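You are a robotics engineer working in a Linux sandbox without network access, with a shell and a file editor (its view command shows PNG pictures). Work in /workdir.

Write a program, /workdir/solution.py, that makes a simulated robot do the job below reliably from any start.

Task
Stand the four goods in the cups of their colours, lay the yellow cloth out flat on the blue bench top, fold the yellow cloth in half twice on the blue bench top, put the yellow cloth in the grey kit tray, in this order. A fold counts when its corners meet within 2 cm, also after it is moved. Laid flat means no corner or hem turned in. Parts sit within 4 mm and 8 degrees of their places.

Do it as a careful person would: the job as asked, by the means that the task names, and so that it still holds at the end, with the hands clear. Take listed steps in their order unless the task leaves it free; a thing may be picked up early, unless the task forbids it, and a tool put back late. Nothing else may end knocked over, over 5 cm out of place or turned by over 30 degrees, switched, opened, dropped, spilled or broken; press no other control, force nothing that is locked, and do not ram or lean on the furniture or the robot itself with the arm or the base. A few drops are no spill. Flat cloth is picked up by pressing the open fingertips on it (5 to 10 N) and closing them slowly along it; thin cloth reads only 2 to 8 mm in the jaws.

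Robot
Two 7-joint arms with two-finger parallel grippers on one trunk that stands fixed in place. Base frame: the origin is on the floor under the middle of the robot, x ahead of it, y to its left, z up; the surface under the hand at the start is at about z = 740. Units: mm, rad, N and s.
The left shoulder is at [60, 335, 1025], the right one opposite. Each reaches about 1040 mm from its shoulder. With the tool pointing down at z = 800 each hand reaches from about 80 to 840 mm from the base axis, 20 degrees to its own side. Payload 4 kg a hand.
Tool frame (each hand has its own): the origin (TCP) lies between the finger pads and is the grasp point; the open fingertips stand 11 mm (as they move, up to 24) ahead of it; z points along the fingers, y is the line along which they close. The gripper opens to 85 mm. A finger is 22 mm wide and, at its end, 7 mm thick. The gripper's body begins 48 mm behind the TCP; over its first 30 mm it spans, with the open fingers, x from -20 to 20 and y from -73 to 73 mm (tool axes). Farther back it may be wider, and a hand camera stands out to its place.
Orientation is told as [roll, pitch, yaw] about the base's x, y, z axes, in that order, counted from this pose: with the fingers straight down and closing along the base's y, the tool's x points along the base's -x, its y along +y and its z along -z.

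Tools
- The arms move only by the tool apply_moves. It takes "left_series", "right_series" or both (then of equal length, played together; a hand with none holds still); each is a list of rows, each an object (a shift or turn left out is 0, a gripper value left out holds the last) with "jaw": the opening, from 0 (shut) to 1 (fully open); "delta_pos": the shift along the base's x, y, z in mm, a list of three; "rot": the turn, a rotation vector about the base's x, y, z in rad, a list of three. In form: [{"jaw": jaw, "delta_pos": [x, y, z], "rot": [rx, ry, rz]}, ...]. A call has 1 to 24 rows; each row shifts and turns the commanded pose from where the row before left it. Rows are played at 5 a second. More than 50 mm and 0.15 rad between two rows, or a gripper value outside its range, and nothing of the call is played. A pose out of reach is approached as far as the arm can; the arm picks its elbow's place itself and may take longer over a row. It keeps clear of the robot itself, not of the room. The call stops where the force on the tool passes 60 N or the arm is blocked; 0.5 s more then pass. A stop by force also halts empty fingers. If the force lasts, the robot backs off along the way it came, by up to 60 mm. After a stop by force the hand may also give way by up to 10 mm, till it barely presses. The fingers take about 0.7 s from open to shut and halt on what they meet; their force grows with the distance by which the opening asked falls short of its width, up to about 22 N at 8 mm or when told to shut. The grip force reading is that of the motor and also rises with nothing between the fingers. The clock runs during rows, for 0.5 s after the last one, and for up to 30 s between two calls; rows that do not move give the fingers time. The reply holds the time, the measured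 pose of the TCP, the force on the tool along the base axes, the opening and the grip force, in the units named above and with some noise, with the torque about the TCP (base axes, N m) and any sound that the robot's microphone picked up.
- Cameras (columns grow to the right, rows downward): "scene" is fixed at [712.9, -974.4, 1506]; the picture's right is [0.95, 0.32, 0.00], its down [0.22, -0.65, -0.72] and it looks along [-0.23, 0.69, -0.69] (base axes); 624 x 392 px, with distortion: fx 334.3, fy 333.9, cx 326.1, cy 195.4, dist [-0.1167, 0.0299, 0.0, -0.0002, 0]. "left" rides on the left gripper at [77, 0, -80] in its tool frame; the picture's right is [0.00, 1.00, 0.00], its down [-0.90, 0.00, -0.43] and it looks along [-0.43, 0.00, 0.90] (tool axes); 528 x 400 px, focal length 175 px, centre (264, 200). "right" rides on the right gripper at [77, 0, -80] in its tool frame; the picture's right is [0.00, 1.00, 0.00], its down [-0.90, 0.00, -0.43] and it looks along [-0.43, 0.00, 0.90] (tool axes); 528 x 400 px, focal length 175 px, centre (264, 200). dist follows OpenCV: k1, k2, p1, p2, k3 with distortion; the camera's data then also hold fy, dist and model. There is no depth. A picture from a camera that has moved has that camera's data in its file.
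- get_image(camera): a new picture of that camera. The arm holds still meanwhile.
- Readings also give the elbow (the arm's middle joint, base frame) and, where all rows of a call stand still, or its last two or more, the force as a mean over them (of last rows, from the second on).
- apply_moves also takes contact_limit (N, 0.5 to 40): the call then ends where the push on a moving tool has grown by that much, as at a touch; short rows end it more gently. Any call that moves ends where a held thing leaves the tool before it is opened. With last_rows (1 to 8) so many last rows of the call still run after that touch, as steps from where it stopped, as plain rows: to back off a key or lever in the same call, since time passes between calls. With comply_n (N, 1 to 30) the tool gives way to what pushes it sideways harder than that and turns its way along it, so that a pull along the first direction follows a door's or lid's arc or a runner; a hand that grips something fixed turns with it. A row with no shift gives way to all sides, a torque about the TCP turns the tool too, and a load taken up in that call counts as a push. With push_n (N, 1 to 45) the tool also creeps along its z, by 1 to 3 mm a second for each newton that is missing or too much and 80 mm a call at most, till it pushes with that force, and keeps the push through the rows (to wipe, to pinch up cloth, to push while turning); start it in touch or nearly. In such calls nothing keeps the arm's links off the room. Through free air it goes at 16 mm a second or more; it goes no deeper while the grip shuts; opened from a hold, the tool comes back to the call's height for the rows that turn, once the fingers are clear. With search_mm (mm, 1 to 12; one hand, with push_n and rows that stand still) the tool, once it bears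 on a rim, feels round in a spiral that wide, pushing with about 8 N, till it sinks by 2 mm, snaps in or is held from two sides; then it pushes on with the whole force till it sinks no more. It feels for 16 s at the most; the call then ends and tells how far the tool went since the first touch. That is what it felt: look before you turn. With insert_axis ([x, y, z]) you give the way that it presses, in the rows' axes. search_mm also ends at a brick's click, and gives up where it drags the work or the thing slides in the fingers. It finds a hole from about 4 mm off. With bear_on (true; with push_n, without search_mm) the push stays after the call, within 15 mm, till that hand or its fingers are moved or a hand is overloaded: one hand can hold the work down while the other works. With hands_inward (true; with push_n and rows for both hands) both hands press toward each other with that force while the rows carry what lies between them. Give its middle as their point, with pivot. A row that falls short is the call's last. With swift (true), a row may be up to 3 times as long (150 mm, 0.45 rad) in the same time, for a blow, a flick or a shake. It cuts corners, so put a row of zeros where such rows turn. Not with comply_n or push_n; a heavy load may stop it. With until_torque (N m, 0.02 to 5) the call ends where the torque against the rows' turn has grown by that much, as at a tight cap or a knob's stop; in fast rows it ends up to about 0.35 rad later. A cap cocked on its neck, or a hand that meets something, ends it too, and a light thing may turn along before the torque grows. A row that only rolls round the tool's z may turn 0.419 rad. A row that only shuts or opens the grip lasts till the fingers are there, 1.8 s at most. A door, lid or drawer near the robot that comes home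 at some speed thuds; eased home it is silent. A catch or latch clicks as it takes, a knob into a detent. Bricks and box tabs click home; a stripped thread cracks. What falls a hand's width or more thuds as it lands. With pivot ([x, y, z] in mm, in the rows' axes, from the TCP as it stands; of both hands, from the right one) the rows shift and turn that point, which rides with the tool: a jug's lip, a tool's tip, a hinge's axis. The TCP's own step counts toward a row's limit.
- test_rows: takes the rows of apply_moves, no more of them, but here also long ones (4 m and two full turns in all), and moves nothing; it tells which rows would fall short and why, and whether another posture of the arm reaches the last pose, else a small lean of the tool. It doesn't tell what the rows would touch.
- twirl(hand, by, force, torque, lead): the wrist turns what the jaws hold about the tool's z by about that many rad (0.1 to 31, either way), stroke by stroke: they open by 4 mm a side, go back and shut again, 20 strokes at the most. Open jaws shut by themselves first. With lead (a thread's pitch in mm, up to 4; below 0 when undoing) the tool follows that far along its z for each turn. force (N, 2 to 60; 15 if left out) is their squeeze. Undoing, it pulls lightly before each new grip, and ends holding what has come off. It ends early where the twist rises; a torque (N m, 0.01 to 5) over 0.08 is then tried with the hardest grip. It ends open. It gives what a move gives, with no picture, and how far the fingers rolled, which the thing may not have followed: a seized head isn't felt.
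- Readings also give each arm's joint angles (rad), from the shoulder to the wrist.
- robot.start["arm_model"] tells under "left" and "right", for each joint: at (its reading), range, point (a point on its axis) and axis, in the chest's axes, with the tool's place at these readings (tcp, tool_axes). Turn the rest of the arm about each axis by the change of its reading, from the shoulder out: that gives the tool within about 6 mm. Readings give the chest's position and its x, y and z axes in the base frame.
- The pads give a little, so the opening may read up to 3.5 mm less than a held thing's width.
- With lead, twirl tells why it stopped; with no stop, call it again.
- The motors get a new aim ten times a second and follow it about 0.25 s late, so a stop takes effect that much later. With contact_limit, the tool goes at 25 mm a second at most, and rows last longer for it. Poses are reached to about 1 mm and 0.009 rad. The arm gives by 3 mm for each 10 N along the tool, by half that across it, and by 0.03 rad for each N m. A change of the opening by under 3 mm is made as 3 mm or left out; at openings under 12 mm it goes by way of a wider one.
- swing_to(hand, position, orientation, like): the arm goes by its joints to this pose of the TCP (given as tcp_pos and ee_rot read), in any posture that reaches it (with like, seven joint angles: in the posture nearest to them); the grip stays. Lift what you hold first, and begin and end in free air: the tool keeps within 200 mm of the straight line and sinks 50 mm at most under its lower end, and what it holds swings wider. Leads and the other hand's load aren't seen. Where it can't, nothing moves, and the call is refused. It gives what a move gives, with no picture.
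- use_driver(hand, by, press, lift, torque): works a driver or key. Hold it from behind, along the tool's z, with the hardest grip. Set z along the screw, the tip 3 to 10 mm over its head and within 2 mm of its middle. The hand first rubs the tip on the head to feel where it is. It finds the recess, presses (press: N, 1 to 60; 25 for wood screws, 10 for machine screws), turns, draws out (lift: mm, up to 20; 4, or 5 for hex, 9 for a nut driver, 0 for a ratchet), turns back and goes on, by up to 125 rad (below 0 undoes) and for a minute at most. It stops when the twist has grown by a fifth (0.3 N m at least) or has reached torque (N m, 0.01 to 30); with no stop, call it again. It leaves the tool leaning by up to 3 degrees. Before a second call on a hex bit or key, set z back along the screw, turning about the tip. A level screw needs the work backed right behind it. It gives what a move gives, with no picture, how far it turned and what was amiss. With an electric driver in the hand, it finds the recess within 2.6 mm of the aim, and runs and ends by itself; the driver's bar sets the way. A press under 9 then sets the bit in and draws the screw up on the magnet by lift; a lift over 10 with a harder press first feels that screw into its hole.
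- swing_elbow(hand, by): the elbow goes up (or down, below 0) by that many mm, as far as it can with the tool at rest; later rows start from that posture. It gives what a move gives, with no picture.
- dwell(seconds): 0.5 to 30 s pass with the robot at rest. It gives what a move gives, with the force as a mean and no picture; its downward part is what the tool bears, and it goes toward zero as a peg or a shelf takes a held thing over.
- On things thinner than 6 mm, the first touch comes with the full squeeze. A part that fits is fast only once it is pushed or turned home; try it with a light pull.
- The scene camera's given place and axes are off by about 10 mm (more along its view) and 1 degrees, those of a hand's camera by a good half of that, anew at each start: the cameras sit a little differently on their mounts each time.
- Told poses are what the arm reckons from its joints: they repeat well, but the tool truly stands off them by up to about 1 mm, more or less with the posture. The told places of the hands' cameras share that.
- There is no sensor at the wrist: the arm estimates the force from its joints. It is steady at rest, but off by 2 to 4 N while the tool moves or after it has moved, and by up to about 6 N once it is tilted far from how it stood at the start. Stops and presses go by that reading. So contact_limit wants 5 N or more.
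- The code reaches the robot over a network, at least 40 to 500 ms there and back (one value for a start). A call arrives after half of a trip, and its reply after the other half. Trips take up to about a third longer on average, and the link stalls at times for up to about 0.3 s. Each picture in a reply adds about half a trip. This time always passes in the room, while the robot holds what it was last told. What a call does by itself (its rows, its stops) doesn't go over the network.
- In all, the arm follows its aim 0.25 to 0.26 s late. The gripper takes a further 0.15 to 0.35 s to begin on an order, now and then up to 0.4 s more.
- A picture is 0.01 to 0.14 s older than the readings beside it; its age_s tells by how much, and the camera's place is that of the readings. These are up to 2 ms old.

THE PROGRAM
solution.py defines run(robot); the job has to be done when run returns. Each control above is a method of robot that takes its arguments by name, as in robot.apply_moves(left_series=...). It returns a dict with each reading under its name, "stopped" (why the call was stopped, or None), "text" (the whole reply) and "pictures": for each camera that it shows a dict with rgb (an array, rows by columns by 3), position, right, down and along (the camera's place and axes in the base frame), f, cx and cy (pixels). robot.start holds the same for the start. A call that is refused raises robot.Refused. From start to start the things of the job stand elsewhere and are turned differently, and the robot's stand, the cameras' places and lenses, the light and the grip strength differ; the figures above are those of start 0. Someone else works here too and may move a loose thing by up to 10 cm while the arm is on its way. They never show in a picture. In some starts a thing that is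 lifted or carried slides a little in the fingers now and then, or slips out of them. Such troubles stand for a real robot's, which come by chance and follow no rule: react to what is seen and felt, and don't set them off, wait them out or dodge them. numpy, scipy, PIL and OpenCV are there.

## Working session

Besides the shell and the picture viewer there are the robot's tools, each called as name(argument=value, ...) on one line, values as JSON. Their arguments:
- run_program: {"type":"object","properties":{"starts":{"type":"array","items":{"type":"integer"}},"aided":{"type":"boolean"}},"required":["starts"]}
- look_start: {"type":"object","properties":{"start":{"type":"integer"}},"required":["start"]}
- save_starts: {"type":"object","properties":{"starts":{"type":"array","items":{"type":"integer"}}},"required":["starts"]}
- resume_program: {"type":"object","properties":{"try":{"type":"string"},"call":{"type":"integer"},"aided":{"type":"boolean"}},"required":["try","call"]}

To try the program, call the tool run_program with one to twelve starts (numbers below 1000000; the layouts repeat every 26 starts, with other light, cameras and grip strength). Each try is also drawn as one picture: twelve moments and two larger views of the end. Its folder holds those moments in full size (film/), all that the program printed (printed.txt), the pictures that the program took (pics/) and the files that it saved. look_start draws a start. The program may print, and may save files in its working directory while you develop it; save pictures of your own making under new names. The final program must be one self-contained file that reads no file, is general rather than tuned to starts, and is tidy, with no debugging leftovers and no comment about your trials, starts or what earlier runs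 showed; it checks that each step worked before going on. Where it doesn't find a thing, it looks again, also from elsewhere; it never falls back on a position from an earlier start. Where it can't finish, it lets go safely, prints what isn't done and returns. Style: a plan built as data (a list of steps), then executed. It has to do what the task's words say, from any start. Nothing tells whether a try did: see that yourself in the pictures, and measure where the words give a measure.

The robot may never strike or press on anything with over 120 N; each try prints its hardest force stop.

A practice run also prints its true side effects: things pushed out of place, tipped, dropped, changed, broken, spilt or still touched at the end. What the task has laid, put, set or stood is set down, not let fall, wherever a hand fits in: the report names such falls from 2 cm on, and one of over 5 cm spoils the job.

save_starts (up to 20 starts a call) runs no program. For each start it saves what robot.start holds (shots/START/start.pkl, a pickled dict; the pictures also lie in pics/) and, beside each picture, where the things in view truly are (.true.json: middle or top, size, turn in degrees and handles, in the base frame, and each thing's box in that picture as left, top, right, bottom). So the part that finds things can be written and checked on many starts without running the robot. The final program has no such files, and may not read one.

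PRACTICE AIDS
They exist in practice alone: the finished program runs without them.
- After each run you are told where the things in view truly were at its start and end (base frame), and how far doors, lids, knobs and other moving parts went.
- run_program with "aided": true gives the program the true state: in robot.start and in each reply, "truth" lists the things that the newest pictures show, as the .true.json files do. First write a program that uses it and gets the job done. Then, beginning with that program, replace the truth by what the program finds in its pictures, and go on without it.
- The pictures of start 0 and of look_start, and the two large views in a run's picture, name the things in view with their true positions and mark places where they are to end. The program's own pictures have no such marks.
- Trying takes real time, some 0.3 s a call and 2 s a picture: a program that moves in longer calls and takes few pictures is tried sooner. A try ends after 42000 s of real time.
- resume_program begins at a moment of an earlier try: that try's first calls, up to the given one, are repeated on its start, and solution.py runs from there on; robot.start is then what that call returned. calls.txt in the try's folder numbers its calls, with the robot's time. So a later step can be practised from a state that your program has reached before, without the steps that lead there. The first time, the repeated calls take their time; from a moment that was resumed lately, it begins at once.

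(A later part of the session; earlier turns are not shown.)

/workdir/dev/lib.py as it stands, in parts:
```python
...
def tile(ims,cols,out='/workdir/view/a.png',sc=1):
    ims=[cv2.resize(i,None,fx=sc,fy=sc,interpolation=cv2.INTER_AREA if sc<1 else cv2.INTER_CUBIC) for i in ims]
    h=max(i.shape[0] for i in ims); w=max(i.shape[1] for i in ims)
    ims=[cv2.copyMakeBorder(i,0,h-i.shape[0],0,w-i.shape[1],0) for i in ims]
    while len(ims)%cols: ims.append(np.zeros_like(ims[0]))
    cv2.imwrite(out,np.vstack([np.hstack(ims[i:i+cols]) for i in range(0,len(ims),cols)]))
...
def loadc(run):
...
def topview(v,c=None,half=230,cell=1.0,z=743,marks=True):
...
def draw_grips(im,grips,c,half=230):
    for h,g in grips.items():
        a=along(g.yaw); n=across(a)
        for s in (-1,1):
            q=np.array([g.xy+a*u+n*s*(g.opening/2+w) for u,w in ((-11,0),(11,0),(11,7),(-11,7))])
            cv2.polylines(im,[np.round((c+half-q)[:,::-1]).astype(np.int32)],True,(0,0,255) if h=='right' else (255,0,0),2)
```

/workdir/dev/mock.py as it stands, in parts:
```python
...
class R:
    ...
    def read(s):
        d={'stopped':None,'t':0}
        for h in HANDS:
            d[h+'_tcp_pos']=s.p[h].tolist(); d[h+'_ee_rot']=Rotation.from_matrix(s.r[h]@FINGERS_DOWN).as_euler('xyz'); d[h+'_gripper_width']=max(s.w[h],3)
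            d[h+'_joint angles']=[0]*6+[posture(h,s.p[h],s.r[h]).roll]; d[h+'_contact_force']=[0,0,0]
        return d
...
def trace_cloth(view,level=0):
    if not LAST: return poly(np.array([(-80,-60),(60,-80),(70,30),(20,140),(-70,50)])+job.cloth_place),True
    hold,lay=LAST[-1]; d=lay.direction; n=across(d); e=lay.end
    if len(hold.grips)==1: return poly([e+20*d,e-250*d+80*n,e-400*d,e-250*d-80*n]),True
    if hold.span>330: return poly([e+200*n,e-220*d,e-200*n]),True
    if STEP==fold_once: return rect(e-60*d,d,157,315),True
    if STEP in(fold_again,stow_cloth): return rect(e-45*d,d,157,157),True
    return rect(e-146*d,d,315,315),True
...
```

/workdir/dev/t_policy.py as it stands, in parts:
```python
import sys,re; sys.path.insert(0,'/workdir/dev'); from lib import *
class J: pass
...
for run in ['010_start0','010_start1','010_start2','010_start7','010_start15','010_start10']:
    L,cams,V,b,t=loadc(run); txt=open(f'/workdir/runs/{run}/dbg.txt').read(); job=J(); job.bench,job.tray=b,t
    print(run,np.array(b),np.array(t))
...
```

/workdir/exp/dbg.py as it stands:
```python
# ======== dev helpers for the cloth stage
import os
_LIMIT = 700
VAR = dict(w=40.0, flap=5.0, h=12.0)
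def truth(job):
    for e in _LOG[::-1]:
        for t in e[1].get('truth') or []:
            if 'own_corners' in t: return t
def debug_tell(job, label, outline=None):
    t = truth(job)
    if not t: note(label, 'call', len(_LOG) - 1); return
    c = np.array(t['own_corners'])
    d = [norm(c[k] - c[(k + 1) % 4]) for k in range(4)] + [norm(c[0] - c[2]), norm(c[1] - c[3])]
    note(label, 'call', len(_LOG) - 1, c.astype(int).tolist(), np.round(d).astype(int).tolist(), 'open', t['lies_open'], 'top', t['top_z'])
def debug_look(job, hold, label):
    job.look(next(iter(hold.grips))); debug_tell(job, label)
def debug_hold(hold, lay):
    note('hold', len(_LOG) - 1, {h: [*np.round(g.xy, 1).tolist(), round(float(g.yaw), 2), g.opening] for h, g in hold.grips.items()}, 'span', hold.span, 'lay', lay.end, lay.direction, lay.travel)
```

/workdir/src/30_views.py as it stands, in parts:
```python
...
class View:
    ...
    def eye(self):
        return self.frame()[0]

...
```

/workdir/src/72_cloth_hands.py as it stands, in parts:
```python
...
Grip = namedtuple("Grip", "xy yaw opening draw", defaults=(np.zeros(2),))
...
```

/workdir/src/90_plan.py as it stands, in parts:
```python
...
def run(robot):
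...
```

```bash
cd /workdir; for s in 27 32 35; do echo == $s; grep -E "^##|flat\?|size\?|Error|heard|wall|pinched" runs/019_start$s/dbg.txt | grep -v "Done: find" | cut -c1-230; done
```

```text
== 27
## The air blower needs another try: stopped in row 5 (right hand): the held thing left the tool; the commanded pose is now the measured one.
## Done: goods.
## seen call 87 [[613, 96, 741], [697, 53, 741], [611, 76, 775], [702, 255, 743]] [94, 95, 203, 182, 39, 202] open 0.23 top 813.00
    flat? 0.24 [158.55 222.99  97.47 187.44] [10.94 33.53  0.94 18.4 ] 26.62
## var {'w': 40.0, 'flap': 9.0, 'h': 30.0, 'kind': 'high'}
## hold 87 {'left': [686.6, 229.4, -2.03, 48.0]} span 0.00 lay [545.04 340.  ] [-0.  1.] 490
    pinched [1.6] [np.float64(742.893697162546)] [0.0]
## hanging call 92 [[525, -151, 936], [551, -187, 852], [527, -229, 971], [551, -131, 1138]] [95, 128, 195, 205, 86, 291] open 0.11 top 1192.00
## seen call 97 [[526, 101, 744], [566, 43, 751], [593, 119, 775], [546, 282, 741]] [71, 84, 173, 182, 76, 240] open 0.38 top 778.00
    flat? 0.39 [142.79 222.84 223.83 329.66] [ 3.4  13.46  8.58 60.06] 26.10
## var {'w': 40.0, 'flap': 9.0, 'h': 13.0, 'kind': 'air'}
## hold 97 {'left': [537.1, 324.5, 1.97, 48.0], 'right': [519.8, 40.4, 4.44, 48.0]} span 284.65 lay [765.04  10.  ] [ 1. -0.] 340
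    pinched [4.5, 3.2] [np.float64(743.093117276543), np.float64(740.8327179271619)] [0.0, 0.0]
## hanging call 102 [[437, -10, 885], [448, -129, 1056], [462, 71, 890], [454, 121, 1048]] [209, 260, 166, 210, 85, 250] open 0.16 top 1094.00
## seen call 107 [[615, 11, 746], [798, -127, 746], [636, 78, 741], [798, 117, 746]] [229, 261, 167, 211, 70, 244] open 0.38 top 782.00
    flat? 0.39 [214.05 367.34 205.5  108.04] [14.08 15.52 38.85 13.17] 20.68
## var {'w': 40.0, 'flap': 4.0, 'h': 13.0, 'kind': 'air'}
## hold 107 {'left': [766.7, 151.6, 2.37, 40.0], 'right': [645.3, 15.2, 2.37, 40.0]} span 142.68 lay [445.04  10.  ] [-1.  0.] 400
    pinched [5.8, 2.6] [np.float64(742.0536922394797), np.float64(741.5540955489859)] [0.08000000000000071, 0.0]
## hanging call 112 [[823, -78, 1042], [922, -66, 836], [940, 84, 908], [881, 96, 1080]] [229, 167, 182, 187, 241, 296] open 0.16 top 1098.00
## seen call 117 [[422, -90, 746], [724, -73, 746], [670, 135, 751], [494, 104, 741]] [302, 215, 179, 207, 335, 290] open 0.56 top 779.00
    flat? 0.56 [238.28 268.02 230.77 214.68] [14.69  9.29 18.96  0.77] 41.93
## var {'w': 40.0, 'flap': 4.0, 'h': 30.0, 'kind': 'high'}
## hold 117 {'left': [696.8, -63.0, 1.63, 40.0], 'right': [445.7, -77.0, 1.63, 40.0]} span 211.56 lay [765.04  10.  ] [ 1. -0.] 340
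    pinched [3.5, 2.9] [np.float64(744.1461949375188), np.float64(741.1430513456951)] [0.23999999999999977, 0.0]
## hanging call 122 [[433, -99, 1065], [424, 127, 1051], [410, 173, 816], [458, -113, 825]] [227, 240, 290, 242, 369, 331] open 0.22 top 1082.00
## seen call 127 [[780, -139, 742], [775, 158, 743], [523, 172, 741], [580, -120, 741]] [297, 252, 298, 201, 403, 340] open 0.81 top 770.00
    flat? 0.83 [254.49 298.28 302.48 304.89] [11.    5.9  22.64 11.77] 17.86
## var {'w': 40.0, 'flap': 4.0, 'h': 30.0, 'kind': 'high'}
## hold 127 {'left': [523.4, 151.7, 3.23, 40.0], 'right': [546.3, -95.5, 3.23, 40.0]} span 208.19 lay [445.04  10.  ] [-1.  0.] 400
    pinched [3.2, 4.5] [np.float64(741.4327666617096), np.float64(741.692909820736)] [1.4901161193847656e-08, 1.4901161193847656e-08]
## hanging call 132 [[834, -149, 879], [844, 122, 849], [817, 131, 1072], [863, -110, 1069]] [273, 225, 245, 196, 340, 320] open 0.18 top 1094.00
## seen call 137 [[626, -142, 744], [693, 128, 741], [420, 150, 741], [472, -118, 741]] [278, 274, 273, 156, 357, 331] open 0.75 top 784.00
    flat? 0.76 [272.95 258.48 292.54 285.66] [ 6.61 36.47 22.88  1.68] 26.37
## var {'w': 40.0, 'flap': 4.0, 'h': 20.0, 'kind': 'pull'}
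## hold 137 {'left': [685.0, 61.8, -2.73, 48.0]} span 0.00 lay [545.04 340.  ] [-0.  1.] 490
    pinched [2.6] [np.float64(741.1551180752687)] [0.0]
## hanging call 142 [[585, -107, 969], [576, -124, 1126], [537, -147, 903], [516, -155, 828]] [158, 228, 78, 164, 91, 306] open 0.14 top 1194.00
## seen call 147 [[630, 205, 744], [587, 306, 741], [580, 112, 750], [508, 40, 741]] [110, 194, 102, 205, 106, 277] open 0.37 top 781.00
    flat? 0.38 [142.77 140.7  283.98 445.94] [48.46 17.04  1.36 92.73] 27.80
## var {'w': 40.0, 'flap': 4.0, 'h': 20.0, 'kind': 'pull'}
## hold 147 {'left': [546.7, 332.6, -1.76, 48.0], 'right': [482.6, 43.3, 4.6, 48.0]} span 296.34 lay [445.04  10.  ] [-1.  0.] 400
    pinched [5.1, 3.5] [np.float64(741.8775311465009), np.float64(741.4236073946147)] [0.0, 0.0]
## hanging call 152 [[890, 31, 917], [836, 136, 1025], [884, 19, 854], [855, -140, 1047]] [160, 213, 252, 218, 64, 278] open 0.19 top 1077.00
## seen call 157 [[605, 32, 758], [478, 148, 741], [643, 12, 756], [456, -144, 741]] [173, 214, 244, 231, 43, 293] open 0.43 top 770.00
    flat? 0.44 [214.6   93.13 240.25 360.83] [ 8.03  5.93 10.14  8.45] 39.48
## var {'w': 40.0, 'flap': 9.0, 'h': 13.0, 'kind': 'air'}
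## hold 157 {'left': [611.9, 4.2, 2.28, 40.0], 'right': [431.3, -143.0, 1.37, 48.0]} span 213.00 lay [765.04  10.  ] [ 1. -0.] 340
    pinched [3.2, 3.2] [np.float64(741.63246206812), np.float64(739.4326570081636)] [2.1073424255447017e-08, 0.0]
## hanging call 162 [[371, 130, 1050], [350, 118, 828], [451, 123, 1063], [423, -94, 1069]] [223, 256, 219, 231, 81, 329] open 0.17 top 1094.00
## seen call 167 [[701, 131, 751], [501, 133, 741], [797, 149, 746], [765, -91, 748]] [200, 296, 242, 231, 98, 346] open 0.51 top 767.00
    flat? 0.51 [294.93 274.34 294.93 274.34] [137.72   3.     2.99  47.82] 102.64
## var {'w': 40.0, 'flap': 4.0, 'h': 20.0, 'kind': 'pull'}
## hold 167 {'left': [769.2, 136.8, 1.63, 40.0], 'right': [525.5, 121.3, 1.63, 40.0]} span 204.18 lay [445.04  10.  ] [-1.  0.] 400
    pinched [2.6, 3.2] [np.float64(744.2883935624122), np.float64(741.0327666617096)] [0.2800000000000006, 1.4901161193847656e-08]
## hanging call 172 [[858, -148, 806], [854, -114, 1054], [830, 124, 1051], [829, 117, 807]] [250, 239, 244, 267, 367, 339] open 0.18 top 1076.00
## seen call 178 [[729, -138, 741], [440, -137, 741], [425, 154, 741], [701, 120, 752]] [289, 291, 278, 260, 422, 366] open 0.88 top 762.00
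    flat? 0.88 [297.99 313.19 302.63 282.94] [ 6.08 19.78 13.44 19.19] 16.35
## Done: lay the cloth out flat.
## hold 178 {'left': [558.4, 142.8, -1.5, 44.0], 'right': [578.4, -135.5, 4.78, 44.0]} span 279.05 lay [585.04 160.  ] [-0.34  0.94] 270
    pinched [2.9, 2.6] [np.float64(741.2432218446198), np.float64(740.7536451438324)] [0.0, 0.0]
## hanging call 183 [[530, -154, 770], [543, -152, 762], [816, -23, 757], [807, -61, 766]] [15, 302, 40, 292, 315, 279] open 0.13 top 909.00
## folded call 189 [[470, -7, 742], [474, -4, 742], [772, 84, 744], [752, 86, 755]] [5, 311, 23, 297, 315, 292] open 0.49 top 755.00
    size? 0.50 [156.67 325.31 155.4  310.75] [ 4.71 10.44  9.37  0.92] 7.23
## Done: fold the cloth in half.
## hold 189 {'left': [578.8, 162.4, -1.27, 82.0], 'right': [614.9, 45.1, 1.87, 82.0]} span 122.66 lay [565.04  10.  ] [-1.  0.] 250
    pinched [8.0, 4.8] [np.float64(742.9093326303857), np.float64(742.9731747562703)] [0.1499999999999988, 0.1499999999999988]
## hanging call 194 [[806, -62, 764], [812, -57, 763], [826, -64, 747], [834, -54, 776]] [8, 22, 32, 31, 26, 26] open 0.08 top 909.00
## folded call 200 [[665, -73, 741], [666, -70, 742], [690, -74, 742], [668, -63, 757]] [3, 24, 29, 19, 25, 17] open 0.27 top 764.00
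    size? 0.27 [171.46 158.26 165.33 157.88] [4.72 5.13 5.57 4.22] 3.70
## Done: fold the cloth in half again.
    pinched [3.8] [np.float64(742.4129160489224)] [0.0]
## towing call 209 [[619, -66, 741], [619, -63, 743], [645, -60, 743], [620, -55, 756]] [4, 26, 29, 19, 27, 15] open 0.20 top 831.00
## towed call 212 [[647, -217, 745], [644, -221, 746], [646, -197, 747], [636, -222, 762]] [5, 24, 31, 21, 20, 18] open 0.24 top 780.00
## stowed call 215 [[646, -217, 745], [644, -221, 746], [646, -197, 747], [636, -222, 761]] [5, 24, 30, 20, 20, 17] open 0.26 top 765.00
## Done: put the cloth in the tray.
wall 1573 cpu 9
== 32
## The air blower needs another try: stopped in row 5 (right hand): the held thing left the tool; the commanded pose is now the measured one.
## The air blower needs another try: it slipped out of the fingers.
## Done: goods.
## seen call 107 [[439, 101, 741], [524, 48, 743], [441, 47, 766], [475, 258, 741]] [100, 86, 215, 161, 60, 216] open 0.19 top 809.00
    flat? 0.19 [220.11 135.79 220.11 135.79] [30.49 11.27 22.82 64.85] 56.41
## var {'w': 40.0, 'flap': 4.0, 'h': 13.0, 'kind': 'air'}
## hold 107 {'left': [450.4, 245.5, -2.35, 48.0]} span 0.00 lay [465.29 340.  ] [-0.  1.] 490
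    pinched [4.8] [np.float64(742.0839800649661)] [0.0]
## hanging call 112 [[400, -118, 920], [482, -176, 842], [438, -114, 1022], [475, -139, 1182]] [127, 195, 166, 273, 109, 342] open 0.11 top 1211.00
## seen call 117 [[414, 149, 741], [537, 19, 741], [441, 241, 741], [456, 359, 741]] [179, 242, 119, 214, 96, 350] open 0.36 top 775.00
    flat? 0.36 [363.96 137.92 363.96 137.92] [74.3  69.19 42.39  6.19] 56.13
## var {'w': 40.0, 'flap': 9.0, 'h': 16.0, 'kind': 'press'}
## hold 117 {'left': [447.8, 351.3, -1.58, 48.0], 'right': [528.5, 45.4, 4.85, 48.0]} span 316.31 lay [735.29  10.  ] [ 1. -0.] 400
    pinched [4.5, 9.6] [np.float64(739.5919701163623), np.float64(740.0043100189082)] [0.0, 1.4901161193847656e-08]
## hanging call 122 [[314, 8, 828], [332, -172, 1059], [324, 73, 892], [336, 170, 1044]] [293, 297, 181, 271, 92, 342] open 0.20 top 1078.00
## seen call 127 [[524, 6, 741], [749, -181, 749], [566, 61, 741], [735, 178, 741]] [293, 304, 206, 272, 69, 359] open 0.46 top 775.00
    flat? 0.46 [102.21 232.1  374.61 230.26] [ 2.03 12.66  5.63  6.03] 32.66
## var {'w': 40.0, 'flap': 9.0, 'h': 16.0, 'kind': 'press'}
## hold 127 {'left': [556.2, -4.9, 4.02, 40.0], 'right': [742.5, -156.8, 5.02, 48.0]} span 220.35 lay [385.29  10.  ] [-1.  0.] 400
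    pinched [4.5, 9.3] [np.float64(741.2923118273976), np.float64(740.1063809266983)] [1.4901161193847656e-08, 0.0]
## hanging call 132 [[776, 121, 1046], [759, -116, 1072], [791, 50, 864], [797, 119, 815]] [239, 268, 85, 232, 196, 350] open 0.13 top 1087.00
## seen call 138 [[371, 158, 742], [369, -121, 760], [635, 25, 742], [662, 111, 754]] [280, 304, 91, 295, 296, 374] open 0.69 top 773.00
    flat? 0.70 [304.87 169.33 322.84 290.06] [ 2.92  2.64 10.25 17.13] 12.67
## var {'w': 40.0, 'flap': 4.0, 'h': 16.0, 'kind': 'press'}
## hold 138 {'left': [382.1, -99.7, 4.13, 48.0], 'right': [648.5, -51.6, 4.92, 40.0]} span 250.73 lay [405.29  10.  ] [-1.  0.] 370
    pinched [2.6, 3.5] [np.float64(739.6536451438324), np.float64(741.9239974339279)] [0.0, 0.0]
## hanging call 143 [[773, 107, 833], [753, 150, 1084], [841, -129, 1083], [778, -168, 927]] [255, 293, 173, 291, 350, 356] open 0.18 top 1105.00
## seen call 149 [[667, 104, 741], [385, 152, 764], [484, -129, 743], [554, -174, 750]] [287, 299, 84, 300, 296, 367] open 0.73 top 774.00
    flat? 0.75 [206.65 313.62 289.46 310.9 ] [ 4.05 39.08  8.79 13.  ] 27.94
## var {'w': 40.0, 'flap': 9.0, 'h': 20.0, 'kind': 'pull'}
## hold 149 {'left': [633.7, 97.7, 1.41, 40.0], 'right': [415.3, 134.1, 1.41, 40.0]} span 181.41 lay [385.29  10.  ] [-1.  0.] 400
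    pinched [2.9, 4.8] [np.float64(741.74312441715), np.float64(743.1844561797751)] [1.4901161193847656e-08, 1.4901161193847656e-08]
## hanging call 154 [[774, 100, 1044], [783, -101, 1045], [846, -28, 851], [784, 85, 804]] [201, 217, 137, 241, 243, 304] open 0.14 top 1087.00
## seen call 160 [[364, 135, 742], [378, -130, 755], [642, -24, 743], [653, 78, 761]] [266, 285, 104, 295, 320, 345] open 0.68 top 770.00
    flat? 0.69 [277.59 214.82 305.97 274.06] [13.    1.65 37.06 14.26] 27.70
## var {'w': 40.0, 'flap': 4.0, 'h': 30.0, 'kind': 'high'}
## hold 160 {'left': [633.4, 73.7, 1.39, 40.0], 'right': [387.2, 119.1, 1.39, 40.0]} span 210.29 lay [385.29  10.  ] [-1.  0.] 400
    pinched [3.5, 2.9] [np.float64(741.5237414751293), np.float64(741.4437942340651)] [2.1073424255447017e-08, 2.1073424255447017e-08]
## hanging call 165 [[778, -96, 1046], [797, -110, 813], [818, 190, 853], [780, 116, 1062]] [234, 303, 225, 213, 347, 337] open 0.16 top 1085.00
## seen call 170 [[361, -113, 741], [627, -112, 749], [605, 174, 743], [381, 148, 759]] [266, 287, 226, 262, 377, 358] open 0.80 top 779.00
    flat? 0.80 [279.07 305.05 251.17 315.13] [12.66 18.36 22.45 27.74] 28.96
## var {'w': 40.0, 'flap': 4.0, 'h': 30.0, 'kind': 'high'}
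## hold 170 {'left': [378.1, -93.7, 4.69, 40.0], 'right': [603.5, -98.7, 4.69, 40.0]} span 185.42 lay [385.29  10.  ] [-1.  0.] 400
    pinched [3.2, 3.2] [np.float64(741.3335098631784), np.float64(741.7337413507183)] [0.0, 0.0]
## hanging call 175 [[751, 111, 1037], [791, -118, 1058], [837, -123, 817], [773, 131, 856]] [233, 245, 265, 183, 332, 321] open 0.19 top 1093.00
## seen call 180 [[341, 127, 741], [374, -109, 743], [672, -140, 742], [628, 139, 755]] [238, 300, 283, 288, 425, 355] open 0.88 top 765.00
    flat? 0.89 [257.02 309.68 322.99 314.44] [ 2.36 25.23 10.38 21.58] 19.28
## Done: lay the cloth out flat.
## hold 180 {'left': [488.8, 140.6, -1.46, 44.0], 'right': [518.6, -132.1, 4.82, 44.0]} span 274.31 lay [435.29 160.  ] [-0.34  0.94] 270
    pinched [2.9, 8.3] [np.float64(741.4432949160747), np.float64(741.7163396914133)] [0.0, 0.0]
## hanging call 185 [[674, -55, 753], [386, -131, 753], [368, -149, 759], [645, -75, 767]] [298, 26, 287, 38, 320, 265] open 0.11 top 910.00
## folded call 191 [[626, 88, 743], [336, -16, 741], [323, -22, 741], [585, 85, 756]] [308, 14, 283, 43, 322, 269] open 0.50 top 756.00
    size? 0.50 [154.87 321.67 158.03 311.11] [3.03 6.18 8.39 0.9 ] 6.82
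## Done: fold the cloth in half.
## hold 191 {'left': [428.3, 158.9, -1.22, 82.0], 'right': [471.3, 42.8, 1.93, 82.0]} span 123.76 lay [475.29  20.  ] [-1.  0.] 250
    pinched [4.8, 9.0] [np.float64(742.7311962013406), np.float64(743.8837072501717)] [0.1099999999999993, 0.1499999999999988]
## hanging call 196 [[748, -44, 746], [737, -52, 760], [723, -57, 754], [753, -42, 790]] [20, 16, 49, 44, 29, 35] open 0.06 top 911.00
## folded call 202 [[601, -51, 745], [587, -55, 747], [585, -61, 741], [559, -42, 761]] [15, 9, 38, 46, 19, 34] open 0.26 top 761.00
    size? 0.26 [160.2  169.81 159.71 160.07] [1.87 4.59 8.5  3.28] 6.15
## Done: fold the cloth in half again.
    pinched [3.2] [np.float64(743.0327666617096)] [0.0]
## towing call 211 [[520, -58, 747], [509, -64, 747], [509, -70, 741], [475, -54, 764]] [13, 8, 44, 48, 17, 39] open 0.18 top 845.00
## towed call 213 [[504, -197, 758], [508, -205, 756], [513, -201, 745], [489, -243, 763]] [9, 13, 52, 49, 16, 43] open 0.24 top 771.00
## stowed call 216 [[504, -201, 758], [509, -209, 756], [513, -206, 745], [489, -247, 763]] [10, 12, 51, 49, 17, 44] open 0.25 top 764.00
## Done: put the cloth in the tray.
wall 1172 cpu 12
== 35
## Done: goods.
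## seen call 74 [[461, 82, 741], [534, 7, 741], [455, 29, 787], [540, 208, 750]] [105, 94, 202, 149, 70, 201] open 0.19 top 827.00
    flat? 0.20 [180.4  118.81 221.35  97.5 ] [ 5.44 22.03 17.95  9.09] 17.77
## var {'w': 40.0, 'flap': 4.0, 'h': 30.0, 'kind': 'high'}
## hold 74 {'left': [513.1, 199.4, -2.08, 48.0]} span 0.00 lay [456.81 290.  ] [-0.  1.] 490
    pinched [4.9] [np.float64(740.6813634054797)] [0.0]
## hanging call 79 [[450, -201, 948], [421, -251, 861], [464, -132, 1017], [463, -184, 1189]] [104, 201, 180, 242, 99, 337] open 0.13 top 1212.00
## seen call 84 [[452, 46, 741], [426, -54, 750], [471, 187, 741], [470, 303, 744]] [104, 245, 116, 258, 142, 360] open 0.43 top 781.00
    flat? 0.44 [200.68 171.46 332.41 262.99] [ 7.66 20.11 14.3  38.83] 13.49
## var {'w': 40.0, 'flap': 4.0, 'h': 30.0, 'kind': 'high'}
## hold 84 {'left': [449.8, 297.2, -2.09, 48.0], 'right': [433.0, -28.1, 4.55, 48.0]} span 325.81 lay [416.81   0.  ] [-1.  0.] 370
    pinched [3.8, 2.8] [np.float64(741.6146109343681), np.float64(741.3476509085401)] [0.0, 0.0]
## hanging call 89 [[790, 29, 827], [778, -173, 1049], [795, 28, 833], [794, 177, 1035]] [300, 296, 251, 255, 8, 351] open 0.19 top 1058.00
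## seen call 94 [[599, 38, 741], [393, -182, 762], [600, 37, 743], [399, 192, 741]] [302, 302, 254, 252, 2, 375] open 0.44 top 771.00
    flat? 0.46 [279.22 309.31 279.22 309.31] [201.23  15.01   3.29   8.82] 139.25
## var {'w': 40.0, 'flap': 4.0, 'h': 13.0, 'kind': 'air'}
## hold 94 {'left': [389.9, 182.1, -2.22, 40.0], 'right': [571.6, 43.8, -2.22, 40.0]} span 188.33 lay [706.81   0.  ] [ 1. -0.] 400
    pinched [8.8, 3.1] [np.float64(741.7106206597548), np.float64(742.2359439949445)] [0.0, 0.0]
## hanging call 99 [[377, 98, 798], [284, -153, 796], [318, -100, 1053], [313, 95, 1070]] [268, 265, 196, 279, 328, 371] open 0.17 top 1082.00
## seen call 104 [[558, 120, 741], [415, -124, 749], [719, -104, 741], [727, 103, 749]] [283, 305, 207, 170, 276, 386] open 0.64 top 773.00
    flat? 0.64 [317.9  222.61 213.   273.67] [15.72 18.6  15.46 32.  ] 48.04
## var {'w': 40.0, 'flap': 4.0, 'h': 13.0, 'kind': 'air'}
## hold 104 {'left': [441.3, -111.3, 4.76, 40.0], 'right': [698.2, -98.0, 4.76, 40.0]} span 217.26 lay [386.81   0.  ] [-1.  0.] 400
    pinched [2.4, 3.5] [np.float64(742.2613244372922), np.float64(741.023205176461)] [0.0, 0.0]
## hanging call 109 [[783, 134, 811], [777, 122, 1053], [775, -107, 1049], [789, -153, 851]] [242, 229, 204, 290, 339, 341] open 0.18 top 1082.00
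## seen call 114 [[663, 149, 741], [374, 141, 744], [371, -141, 741], [644, -143, 741]] [289, 282, 273, 293, 412, 392] open 0.88 top 763.00
    flat? 0.89 [298.32 306.54 304.56 280.28] [ 1.28 10.02  5.85 15.12] 11.85
## var {'w': 40.0, 'flap': 4.0, 'h': 13.0, 'kind': 'air'}
## hold 114 {'left': [648.8, 123.3, 3.1, 40.0], 'right': [639.4, -127.3, 3.1, 40.0]} span 210.79 lay [706.81   0.  ] [ 1. -0.] 400
    pinched [3.1, 4.5] [np.float64(742.3360779972718), np.float64(741.1924216624977)] [1.4901161193847656e-08, 1.4901161193847656e-08]
## hanging call 119 [[317, 114, 1052], [326, 127, 799], [344, -153, 828], [302, -105, 1061]] [253, 282, 242, 220, 350, 351] open 0.18 top 1077.00
## seen call 124 [[721, 132, 741], [435, 134, 741], [472, -153, 741], [710, -122, 743]] [286, 289, 240, 254, 378, 376] open 0.84 top 769.00
    flat? 0.85 [268.47 314.92 275.9  315.56] [18.75 18.31  6.02  5.47] 19.92
## var {'w': 40.0, 'flap': 4.0, 'h': 20.0, 'kind': 'pull'}
## hold 124 {'left': [695.1, 122.0, 1.54, 40.0], 'right': [452.7, 129.4, 1.54, 40.0]} span 202.50 lay [376.81 -10.  ] [-1.  0.] 400
    pinched [3.5, 8.8] [np.float64(742.3236317815546), np.float64(741.9109390209923)] [0.0, 0.0]
## hanging call 129 [[758, 91, 1050], [779, -128, 1047], [837, -152, 797], [781, 128, 830]] [220, 258, 287, 224, 360, 336] open 0.16 top 1080.00
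## seen call 135 [[346, 114, 742], [390, -126, 741], [672, -173, 741], [641, 121, 741]] [244, 286, 296, 295, 434, 352] open 0.93 top 770.00
    flat? 0.94 [290.68 315.75 321.73 307.06] [ 6.29 25.67 11.11 17.83] 26.67
## var {'w': 40.0, 'flap': 9.0, 'h': 13.0, 'kind': 'air'}
## hold 135 {'left': [385.7, -131.6, 4.61, 40.0], 'right': [642.2, -157.4, 4.61, 40.0]} span 217.81 lay [386.81   0.  ] [-1.  0.] 400
    pinched [4.5, 2.8] [np.float64(743.2927145552928), np.float64(741.2467133117688)] [0.0, 0.0]
## hanging call 140 [[743, 156, 829], [792, 118, 1042], [772, -113, 1043], [777, -111, 808]] [222, 232, 235, 270, 345, 328] open 0.20 top 1076.00
## seen call 145 [[606, 144, 741], [391, 103, 741], [371, -131, 741], [650, -107, 741]] [219, 235, 280, 255, 362, 333] open 0.79 top 767.00
    flat? 0.79 [265.31 301.86 294.32 280.92] [ 9.62 14.74 10.45 25.75] 17.82
## var {'w': 40.0, 'flap': 9.0, 'h': 30.0, 'kind': 'high'}
## hold 145 {'left': [396.7, -119.0, 4.8, 40.0], 'right': [635.2, -98.3, 4.8, 40.0]} span 199.49 lay [376.81   0.  ] [-1.  0.] 400
    pinched [2.8, 3.5] [np.float64(742.3470055530598), np.float64(742.0239974222268)] [1.4901161193847656e-08, 1.4901161193847656e-08]
## hanging call 150 [[789, -122, 829], [765, 114, 860], [768, 101, 1060], [753, -98, 1050]] [239, 200, 200, 225, 322, 285] open 0.19 top 1087.00
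## seen call 155 [[595, -143, 744], [592, 127, 741], [364, 115, 741], [357, -113, 741]] [270, 228, 228, 240, 346, 336] open 0.73 top 767.00
    flat? 0.74 [268.78 254.9  307.38 255.19] [ 4.79  6.11  7.43 21.9 ] 23.13
## var {'w': 40.0, 'flap': 9.0, 'h': 30.0, 'kind': 'high'}
## hold 155 {'left': [383.2, -111.9, 4.62, 40.0], 'right': [591.9, -131.8, 4.62, 40.0]} span 169.61 lay [376.81   0.  ] [-1.  0.] 400
    pinched [3.1, 5.9] [np.float64(742.6367358198767), np.float64(741.7575734804659)] [0.0, 0.0]
## hanging call 160 [[762, -73, 1047], [778, -92, 821], [791, 149, 865], [771, 89, 1044]] [227, 245, 190, 162, 289, 287] open 0.14 top 1091.00
## seen call 165 [[366, -71, 741], [630, -93, 741], [622, 151, 741], [364, 105, 741]] [265, 244, 262, 176, 339, 332] open 0.75 top 771.00
    flat? 0.76 [232.02 308.09 279.37 297.41] [ 6.21 18.26 20.64  6.2 ] 17.57
## var {'w': 40.0, 'flap': 9.0, 'h': 20.0, 'kind': 'pull'}
## hold 165 {'left': [383.6, -88.5, 4.72, 40.0], 'right': [624.6, -85.8, 4.72, 40.0]} span 201.07 lay [376.81   0.  ] [-1.  0.] 400
    pinched [2.8, 3.5] [np.float64(744.2465550141094), np.float64(741.6231564213275)] [0.0, 0.0]
## hanging call 170 [[797, 98, 1031], [752, -94, 1047], [765, -116, 861], [759, 118, 882]] [198, 188, 235, 155, 275, 269] open 0.20 top 1090.00
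## seen call 176 [[392, 107, 747], [356, -119, 741], [596, -130, 741], [592, 139, 742]] [229, 240, 269, 203, 313, 350] open 0.78 top 765.00
    flat? 0.79 [293.22 260.71 317.35 264.86] [12.95 19.53  4.07 20.27] 17.93
## var {'w': 40.0, 'flap': 9.0, 'h': 13.0, 'kind': 'air'}
## hold 176 {'left': [591.3, 119.4, -3.11, 40.0], 'right': [598.7, -110.6, -3.11, 40.0]} span 190.06 lay [706.81   0.  ] [ 1. -0.] 400
    pinched [4.5, 6.3] [np.float64(742.6931416939861), np.float64(741.8481396165319)] [0.0, 0.0]
## hanging call 181 [[343, 121, 821], [315, -115, 839], [317, -105, 1056], [302, 91, 1053]] [238, 217, 197, 237, 327, 297] open 0.16 top 1077.00
## seen call 186 [[438, 143, 741], [470, -130, 741], [723, -108, 741], [700, 95, 750]] [275, 254, 204, 267, 380, 322] open 0.80 top 767.00
    flat? 0.81 [320.3  277.15 264.6  294.33] [ 8.06 25.31  3.01 31.43] 26.94
## var {'w': 40.0, 'flap': 9.0, 'h': 16.0, 'kind': 'press'}
## hold 186 {'left': [451.5, 117.3, 3.16, 40.0], 'right': [458.6, -96.4, 3.16, 40.0]} span 173.89 lay [376.81   0.  ] [-1.  0.] 400
    pinched [3.8, 4.5] [np.float64(742.0133062407699), np.float64(741.9922264005693)] [0.0, 0.0]
## hanging call 191 [[760, 90, 1042], [777, -79, 1042], [763, -141, 822], [770, 102, 843]] [170, 229, 244, 200, 319, 269] open 0.12 top 1085.00
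## seen call 197 [[354, 118, 741], [393, -139, 741], [648, -163, 741], [634, 115, 742]] [260, 256, 278, 280, 407, 350] open 0.82 top 765.00
    flat? 0.83 [281.14 276.92 313.31 279.78] [ 4.67 13.18  0.29 21.41] 15.97
## var {'w': 40.0, 'flap': 9.0, 'h': 16.0, 'kind': 'press'}
## hold 197 {'left': [626.9, 97.7, -3.12, 40.0], 'right': [633.0, -134.9, -3.12, 40.0]} span 192.68 lay [706.81   0.  ] [ 1. -0.] 400
    pinched [3.1, 9.1] [np.float64(742.8365409118792), np.float64(741.4079585763109)] [0.0, 0.0]
## hanging call 202 [[327, 145, 808], [314, -115, 824], [327, -94, 1056], [313, 93, 1056]] [261, 233, 188, 254, 344, 312] open 0.13 top 1080.00
## seen call 208 [[426, 165, 741], [433, -124, 741], [726, -148, 741], [716, 138, 741]] [289, 294, 286, 291, 434, 386] open 0.95 top 753.00
    flat? 0.96 [309.23 306.91 309.62 310.74] [17.08  2.85  9.95  9.78] 12.06
## Done: lay the cloth out flat.
## hold 208 {'left': [571.7, 150.4, -1.59, 44.0], 'right': [566.1, -135.2, 4.69, 44.0]} span 285.62 lay [436.81 170.  ] [-0.34  0.94] 270
    pinched [2.4, 2.8] [np.float64(744.4625900324228), np.float64(741.4485641235335)] [0.0, 0.0]
## hanging call 213 [[656, -6, 741], [402, -135, 771], [384, -134, 753], [653, -34, 762]] [286, 25, 287, 35, 301, 271] open 0.13 top 907.00
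## folded call 219 [[628, 78, 745], [345, 18, 742], [335, -6, 742], [611, 101, 743]] [289, 26, 296, 29, 305, 279] open 0.50 top 757.00
    size? 0.50 [154.92 311.15 163.62 316.02] [ 0.68 12.81  4.57  0.7 ] 9.43
## Done: fold the cloth in half.
## hold 219 {'left': [437.5, 165.1, -1.26, 82.0], 'right': [476.5, 45.4, 1.89, 82.0]} span 125.85 lay [476.81 -20.  ] [-1.  0.] 250
    pinched [3.5, 8.0] [np.float64(743.270051538278), np.float64(742.6922758386514)] [0.1099999999999993, 0.1499999999999988]
## hanging call 224 [[746, -97, 758], [722, -64, 769], [723, -84, 762], [740, -74, 776]] [42, 21, 24, 30, 27, 22] open 0.08 top 910.00
## folded call 230 [[581, -106, 748], [564, -69, 743], [554, -104, 746], [568, -80, 749]] [41, 37, 28, 29, 27, 13] open 0.27 top 763.00
    size? 0.27 [166.74 171.58 161.15 163.3 ] [16.17  8.09  3.34  7.69] 12.56
## Done: fold the cloth in half again.
    pinched [7.7] [np.float64(743.1239847419432)] [1.4901161193847656e-08]
## towing call 239 [[497, -118, 746], [485, -80, 744], [481, -115, 744], [487, -93, 752]] [40, 35, 24, 28, 16, 15] open 0.17 top 849.00
## towed call 242 [[519, -272, 761], [484, -274, 747], [513, -274, 750], [492, -283, 759]] [38, 29, 25, 29, 13, 17] open 0.24 top 779.00
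## stowed call 245 [[520, -277, 760], [484, -280, 747], [514, -280, 750], [492, -287, 759]] [38, 30, 25, 30, 12, 16] open 0.26 top 771.00
## Done: put the cloth in the tray.
wall 1668 cpu 10
```

```bash
cd /workdir && cat > dev/seq.py <<'E'
# usage: seq.py cols scale RUN[:from:to]... : top views of every 'seen'/'folded'/'stowed' with the grips chosen next
import sys,re; sys.path.insert(0,'/workdir/dev'); from lib import *
ims=[]
for a in sys.argv[3:]:
    run,*rng=a.split(':'); L,cams,V,b,t=loadc(run); txt=open(f'/workdir/runs/{run}/dbg.txt').read()
    ev=re.findall(r"## (seen|folded|stowed) call (\d+)|## hold \d+ (\{.*?\}) span.*?lay \[.*?\] (\[.*?\])|## var (.*)",txt)
    out=[]
    for lab,call,hold,d,var in ev:
        if lab:
            v=[v for v in V if v.i<=int(call)][-1]; o,_=trace_cloth(v); c=o.middle if o else v.eye[:2]
            im=topview(v,c=c); cv2.putText(im,f'{run[4:]} {lab} #{v.i} {o.spread if o else 0:.2f}',(4,18),0,0.65,(255,255,255),2); out.append(im)
        elif hold and out:
            draw_grips(out[-1],{h:Grip(np.array(g[:2]),g[2],g[3]) for h,g in eval(hold,{'np':np}).items()},c)
            d=np.array(d[1:-1].split(),float); cv2.arrowedLine(out[-1],(40,420),tuple((np.array([40,420])-30*d[::-1]).astype(int).tolist()),(255,255,255),2)
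        elif var and out: cv2.putText(out[-1],re.sub(r"[{}' ]",'',var),(80,450),0,0.55,(255,255,255),1)
    ims+=out[slice(*[int(x) if x else None for x in rng])] if rng else out
tile(ims,int(sys.argv[1]),sc=float(sys.argv[2]))
E
python3 dev/seq.py 5 0.7 019_start27 019_start32
```

```text
(no output)
```

View /workdir/view/a.png

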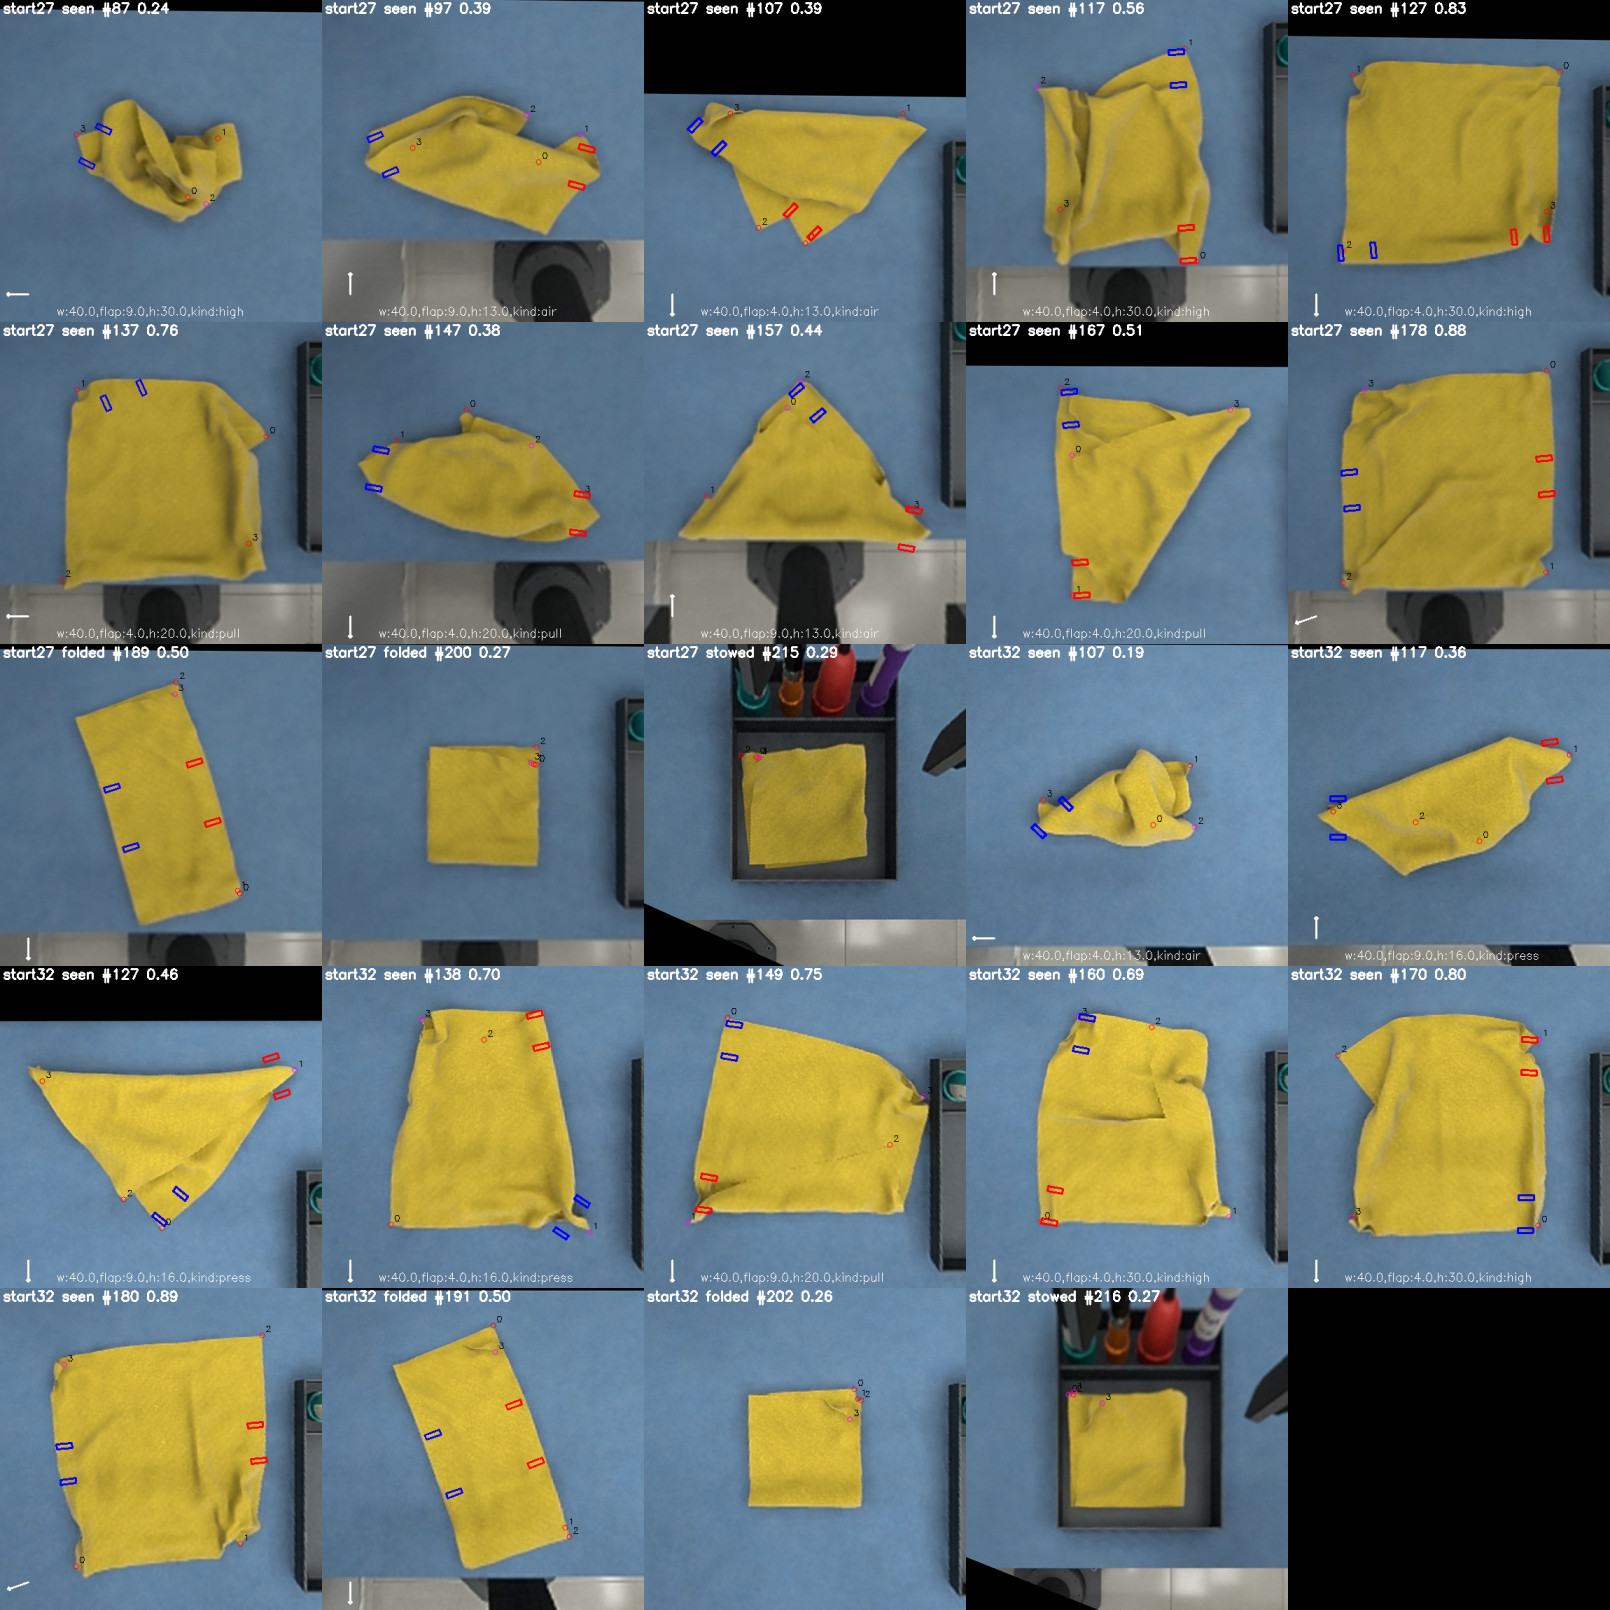

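```bash
cd /workdir && python3 dev/seq.py 6 0.6 019_start35:2:14 019_start31:2:16
```

```text
(no output)
```

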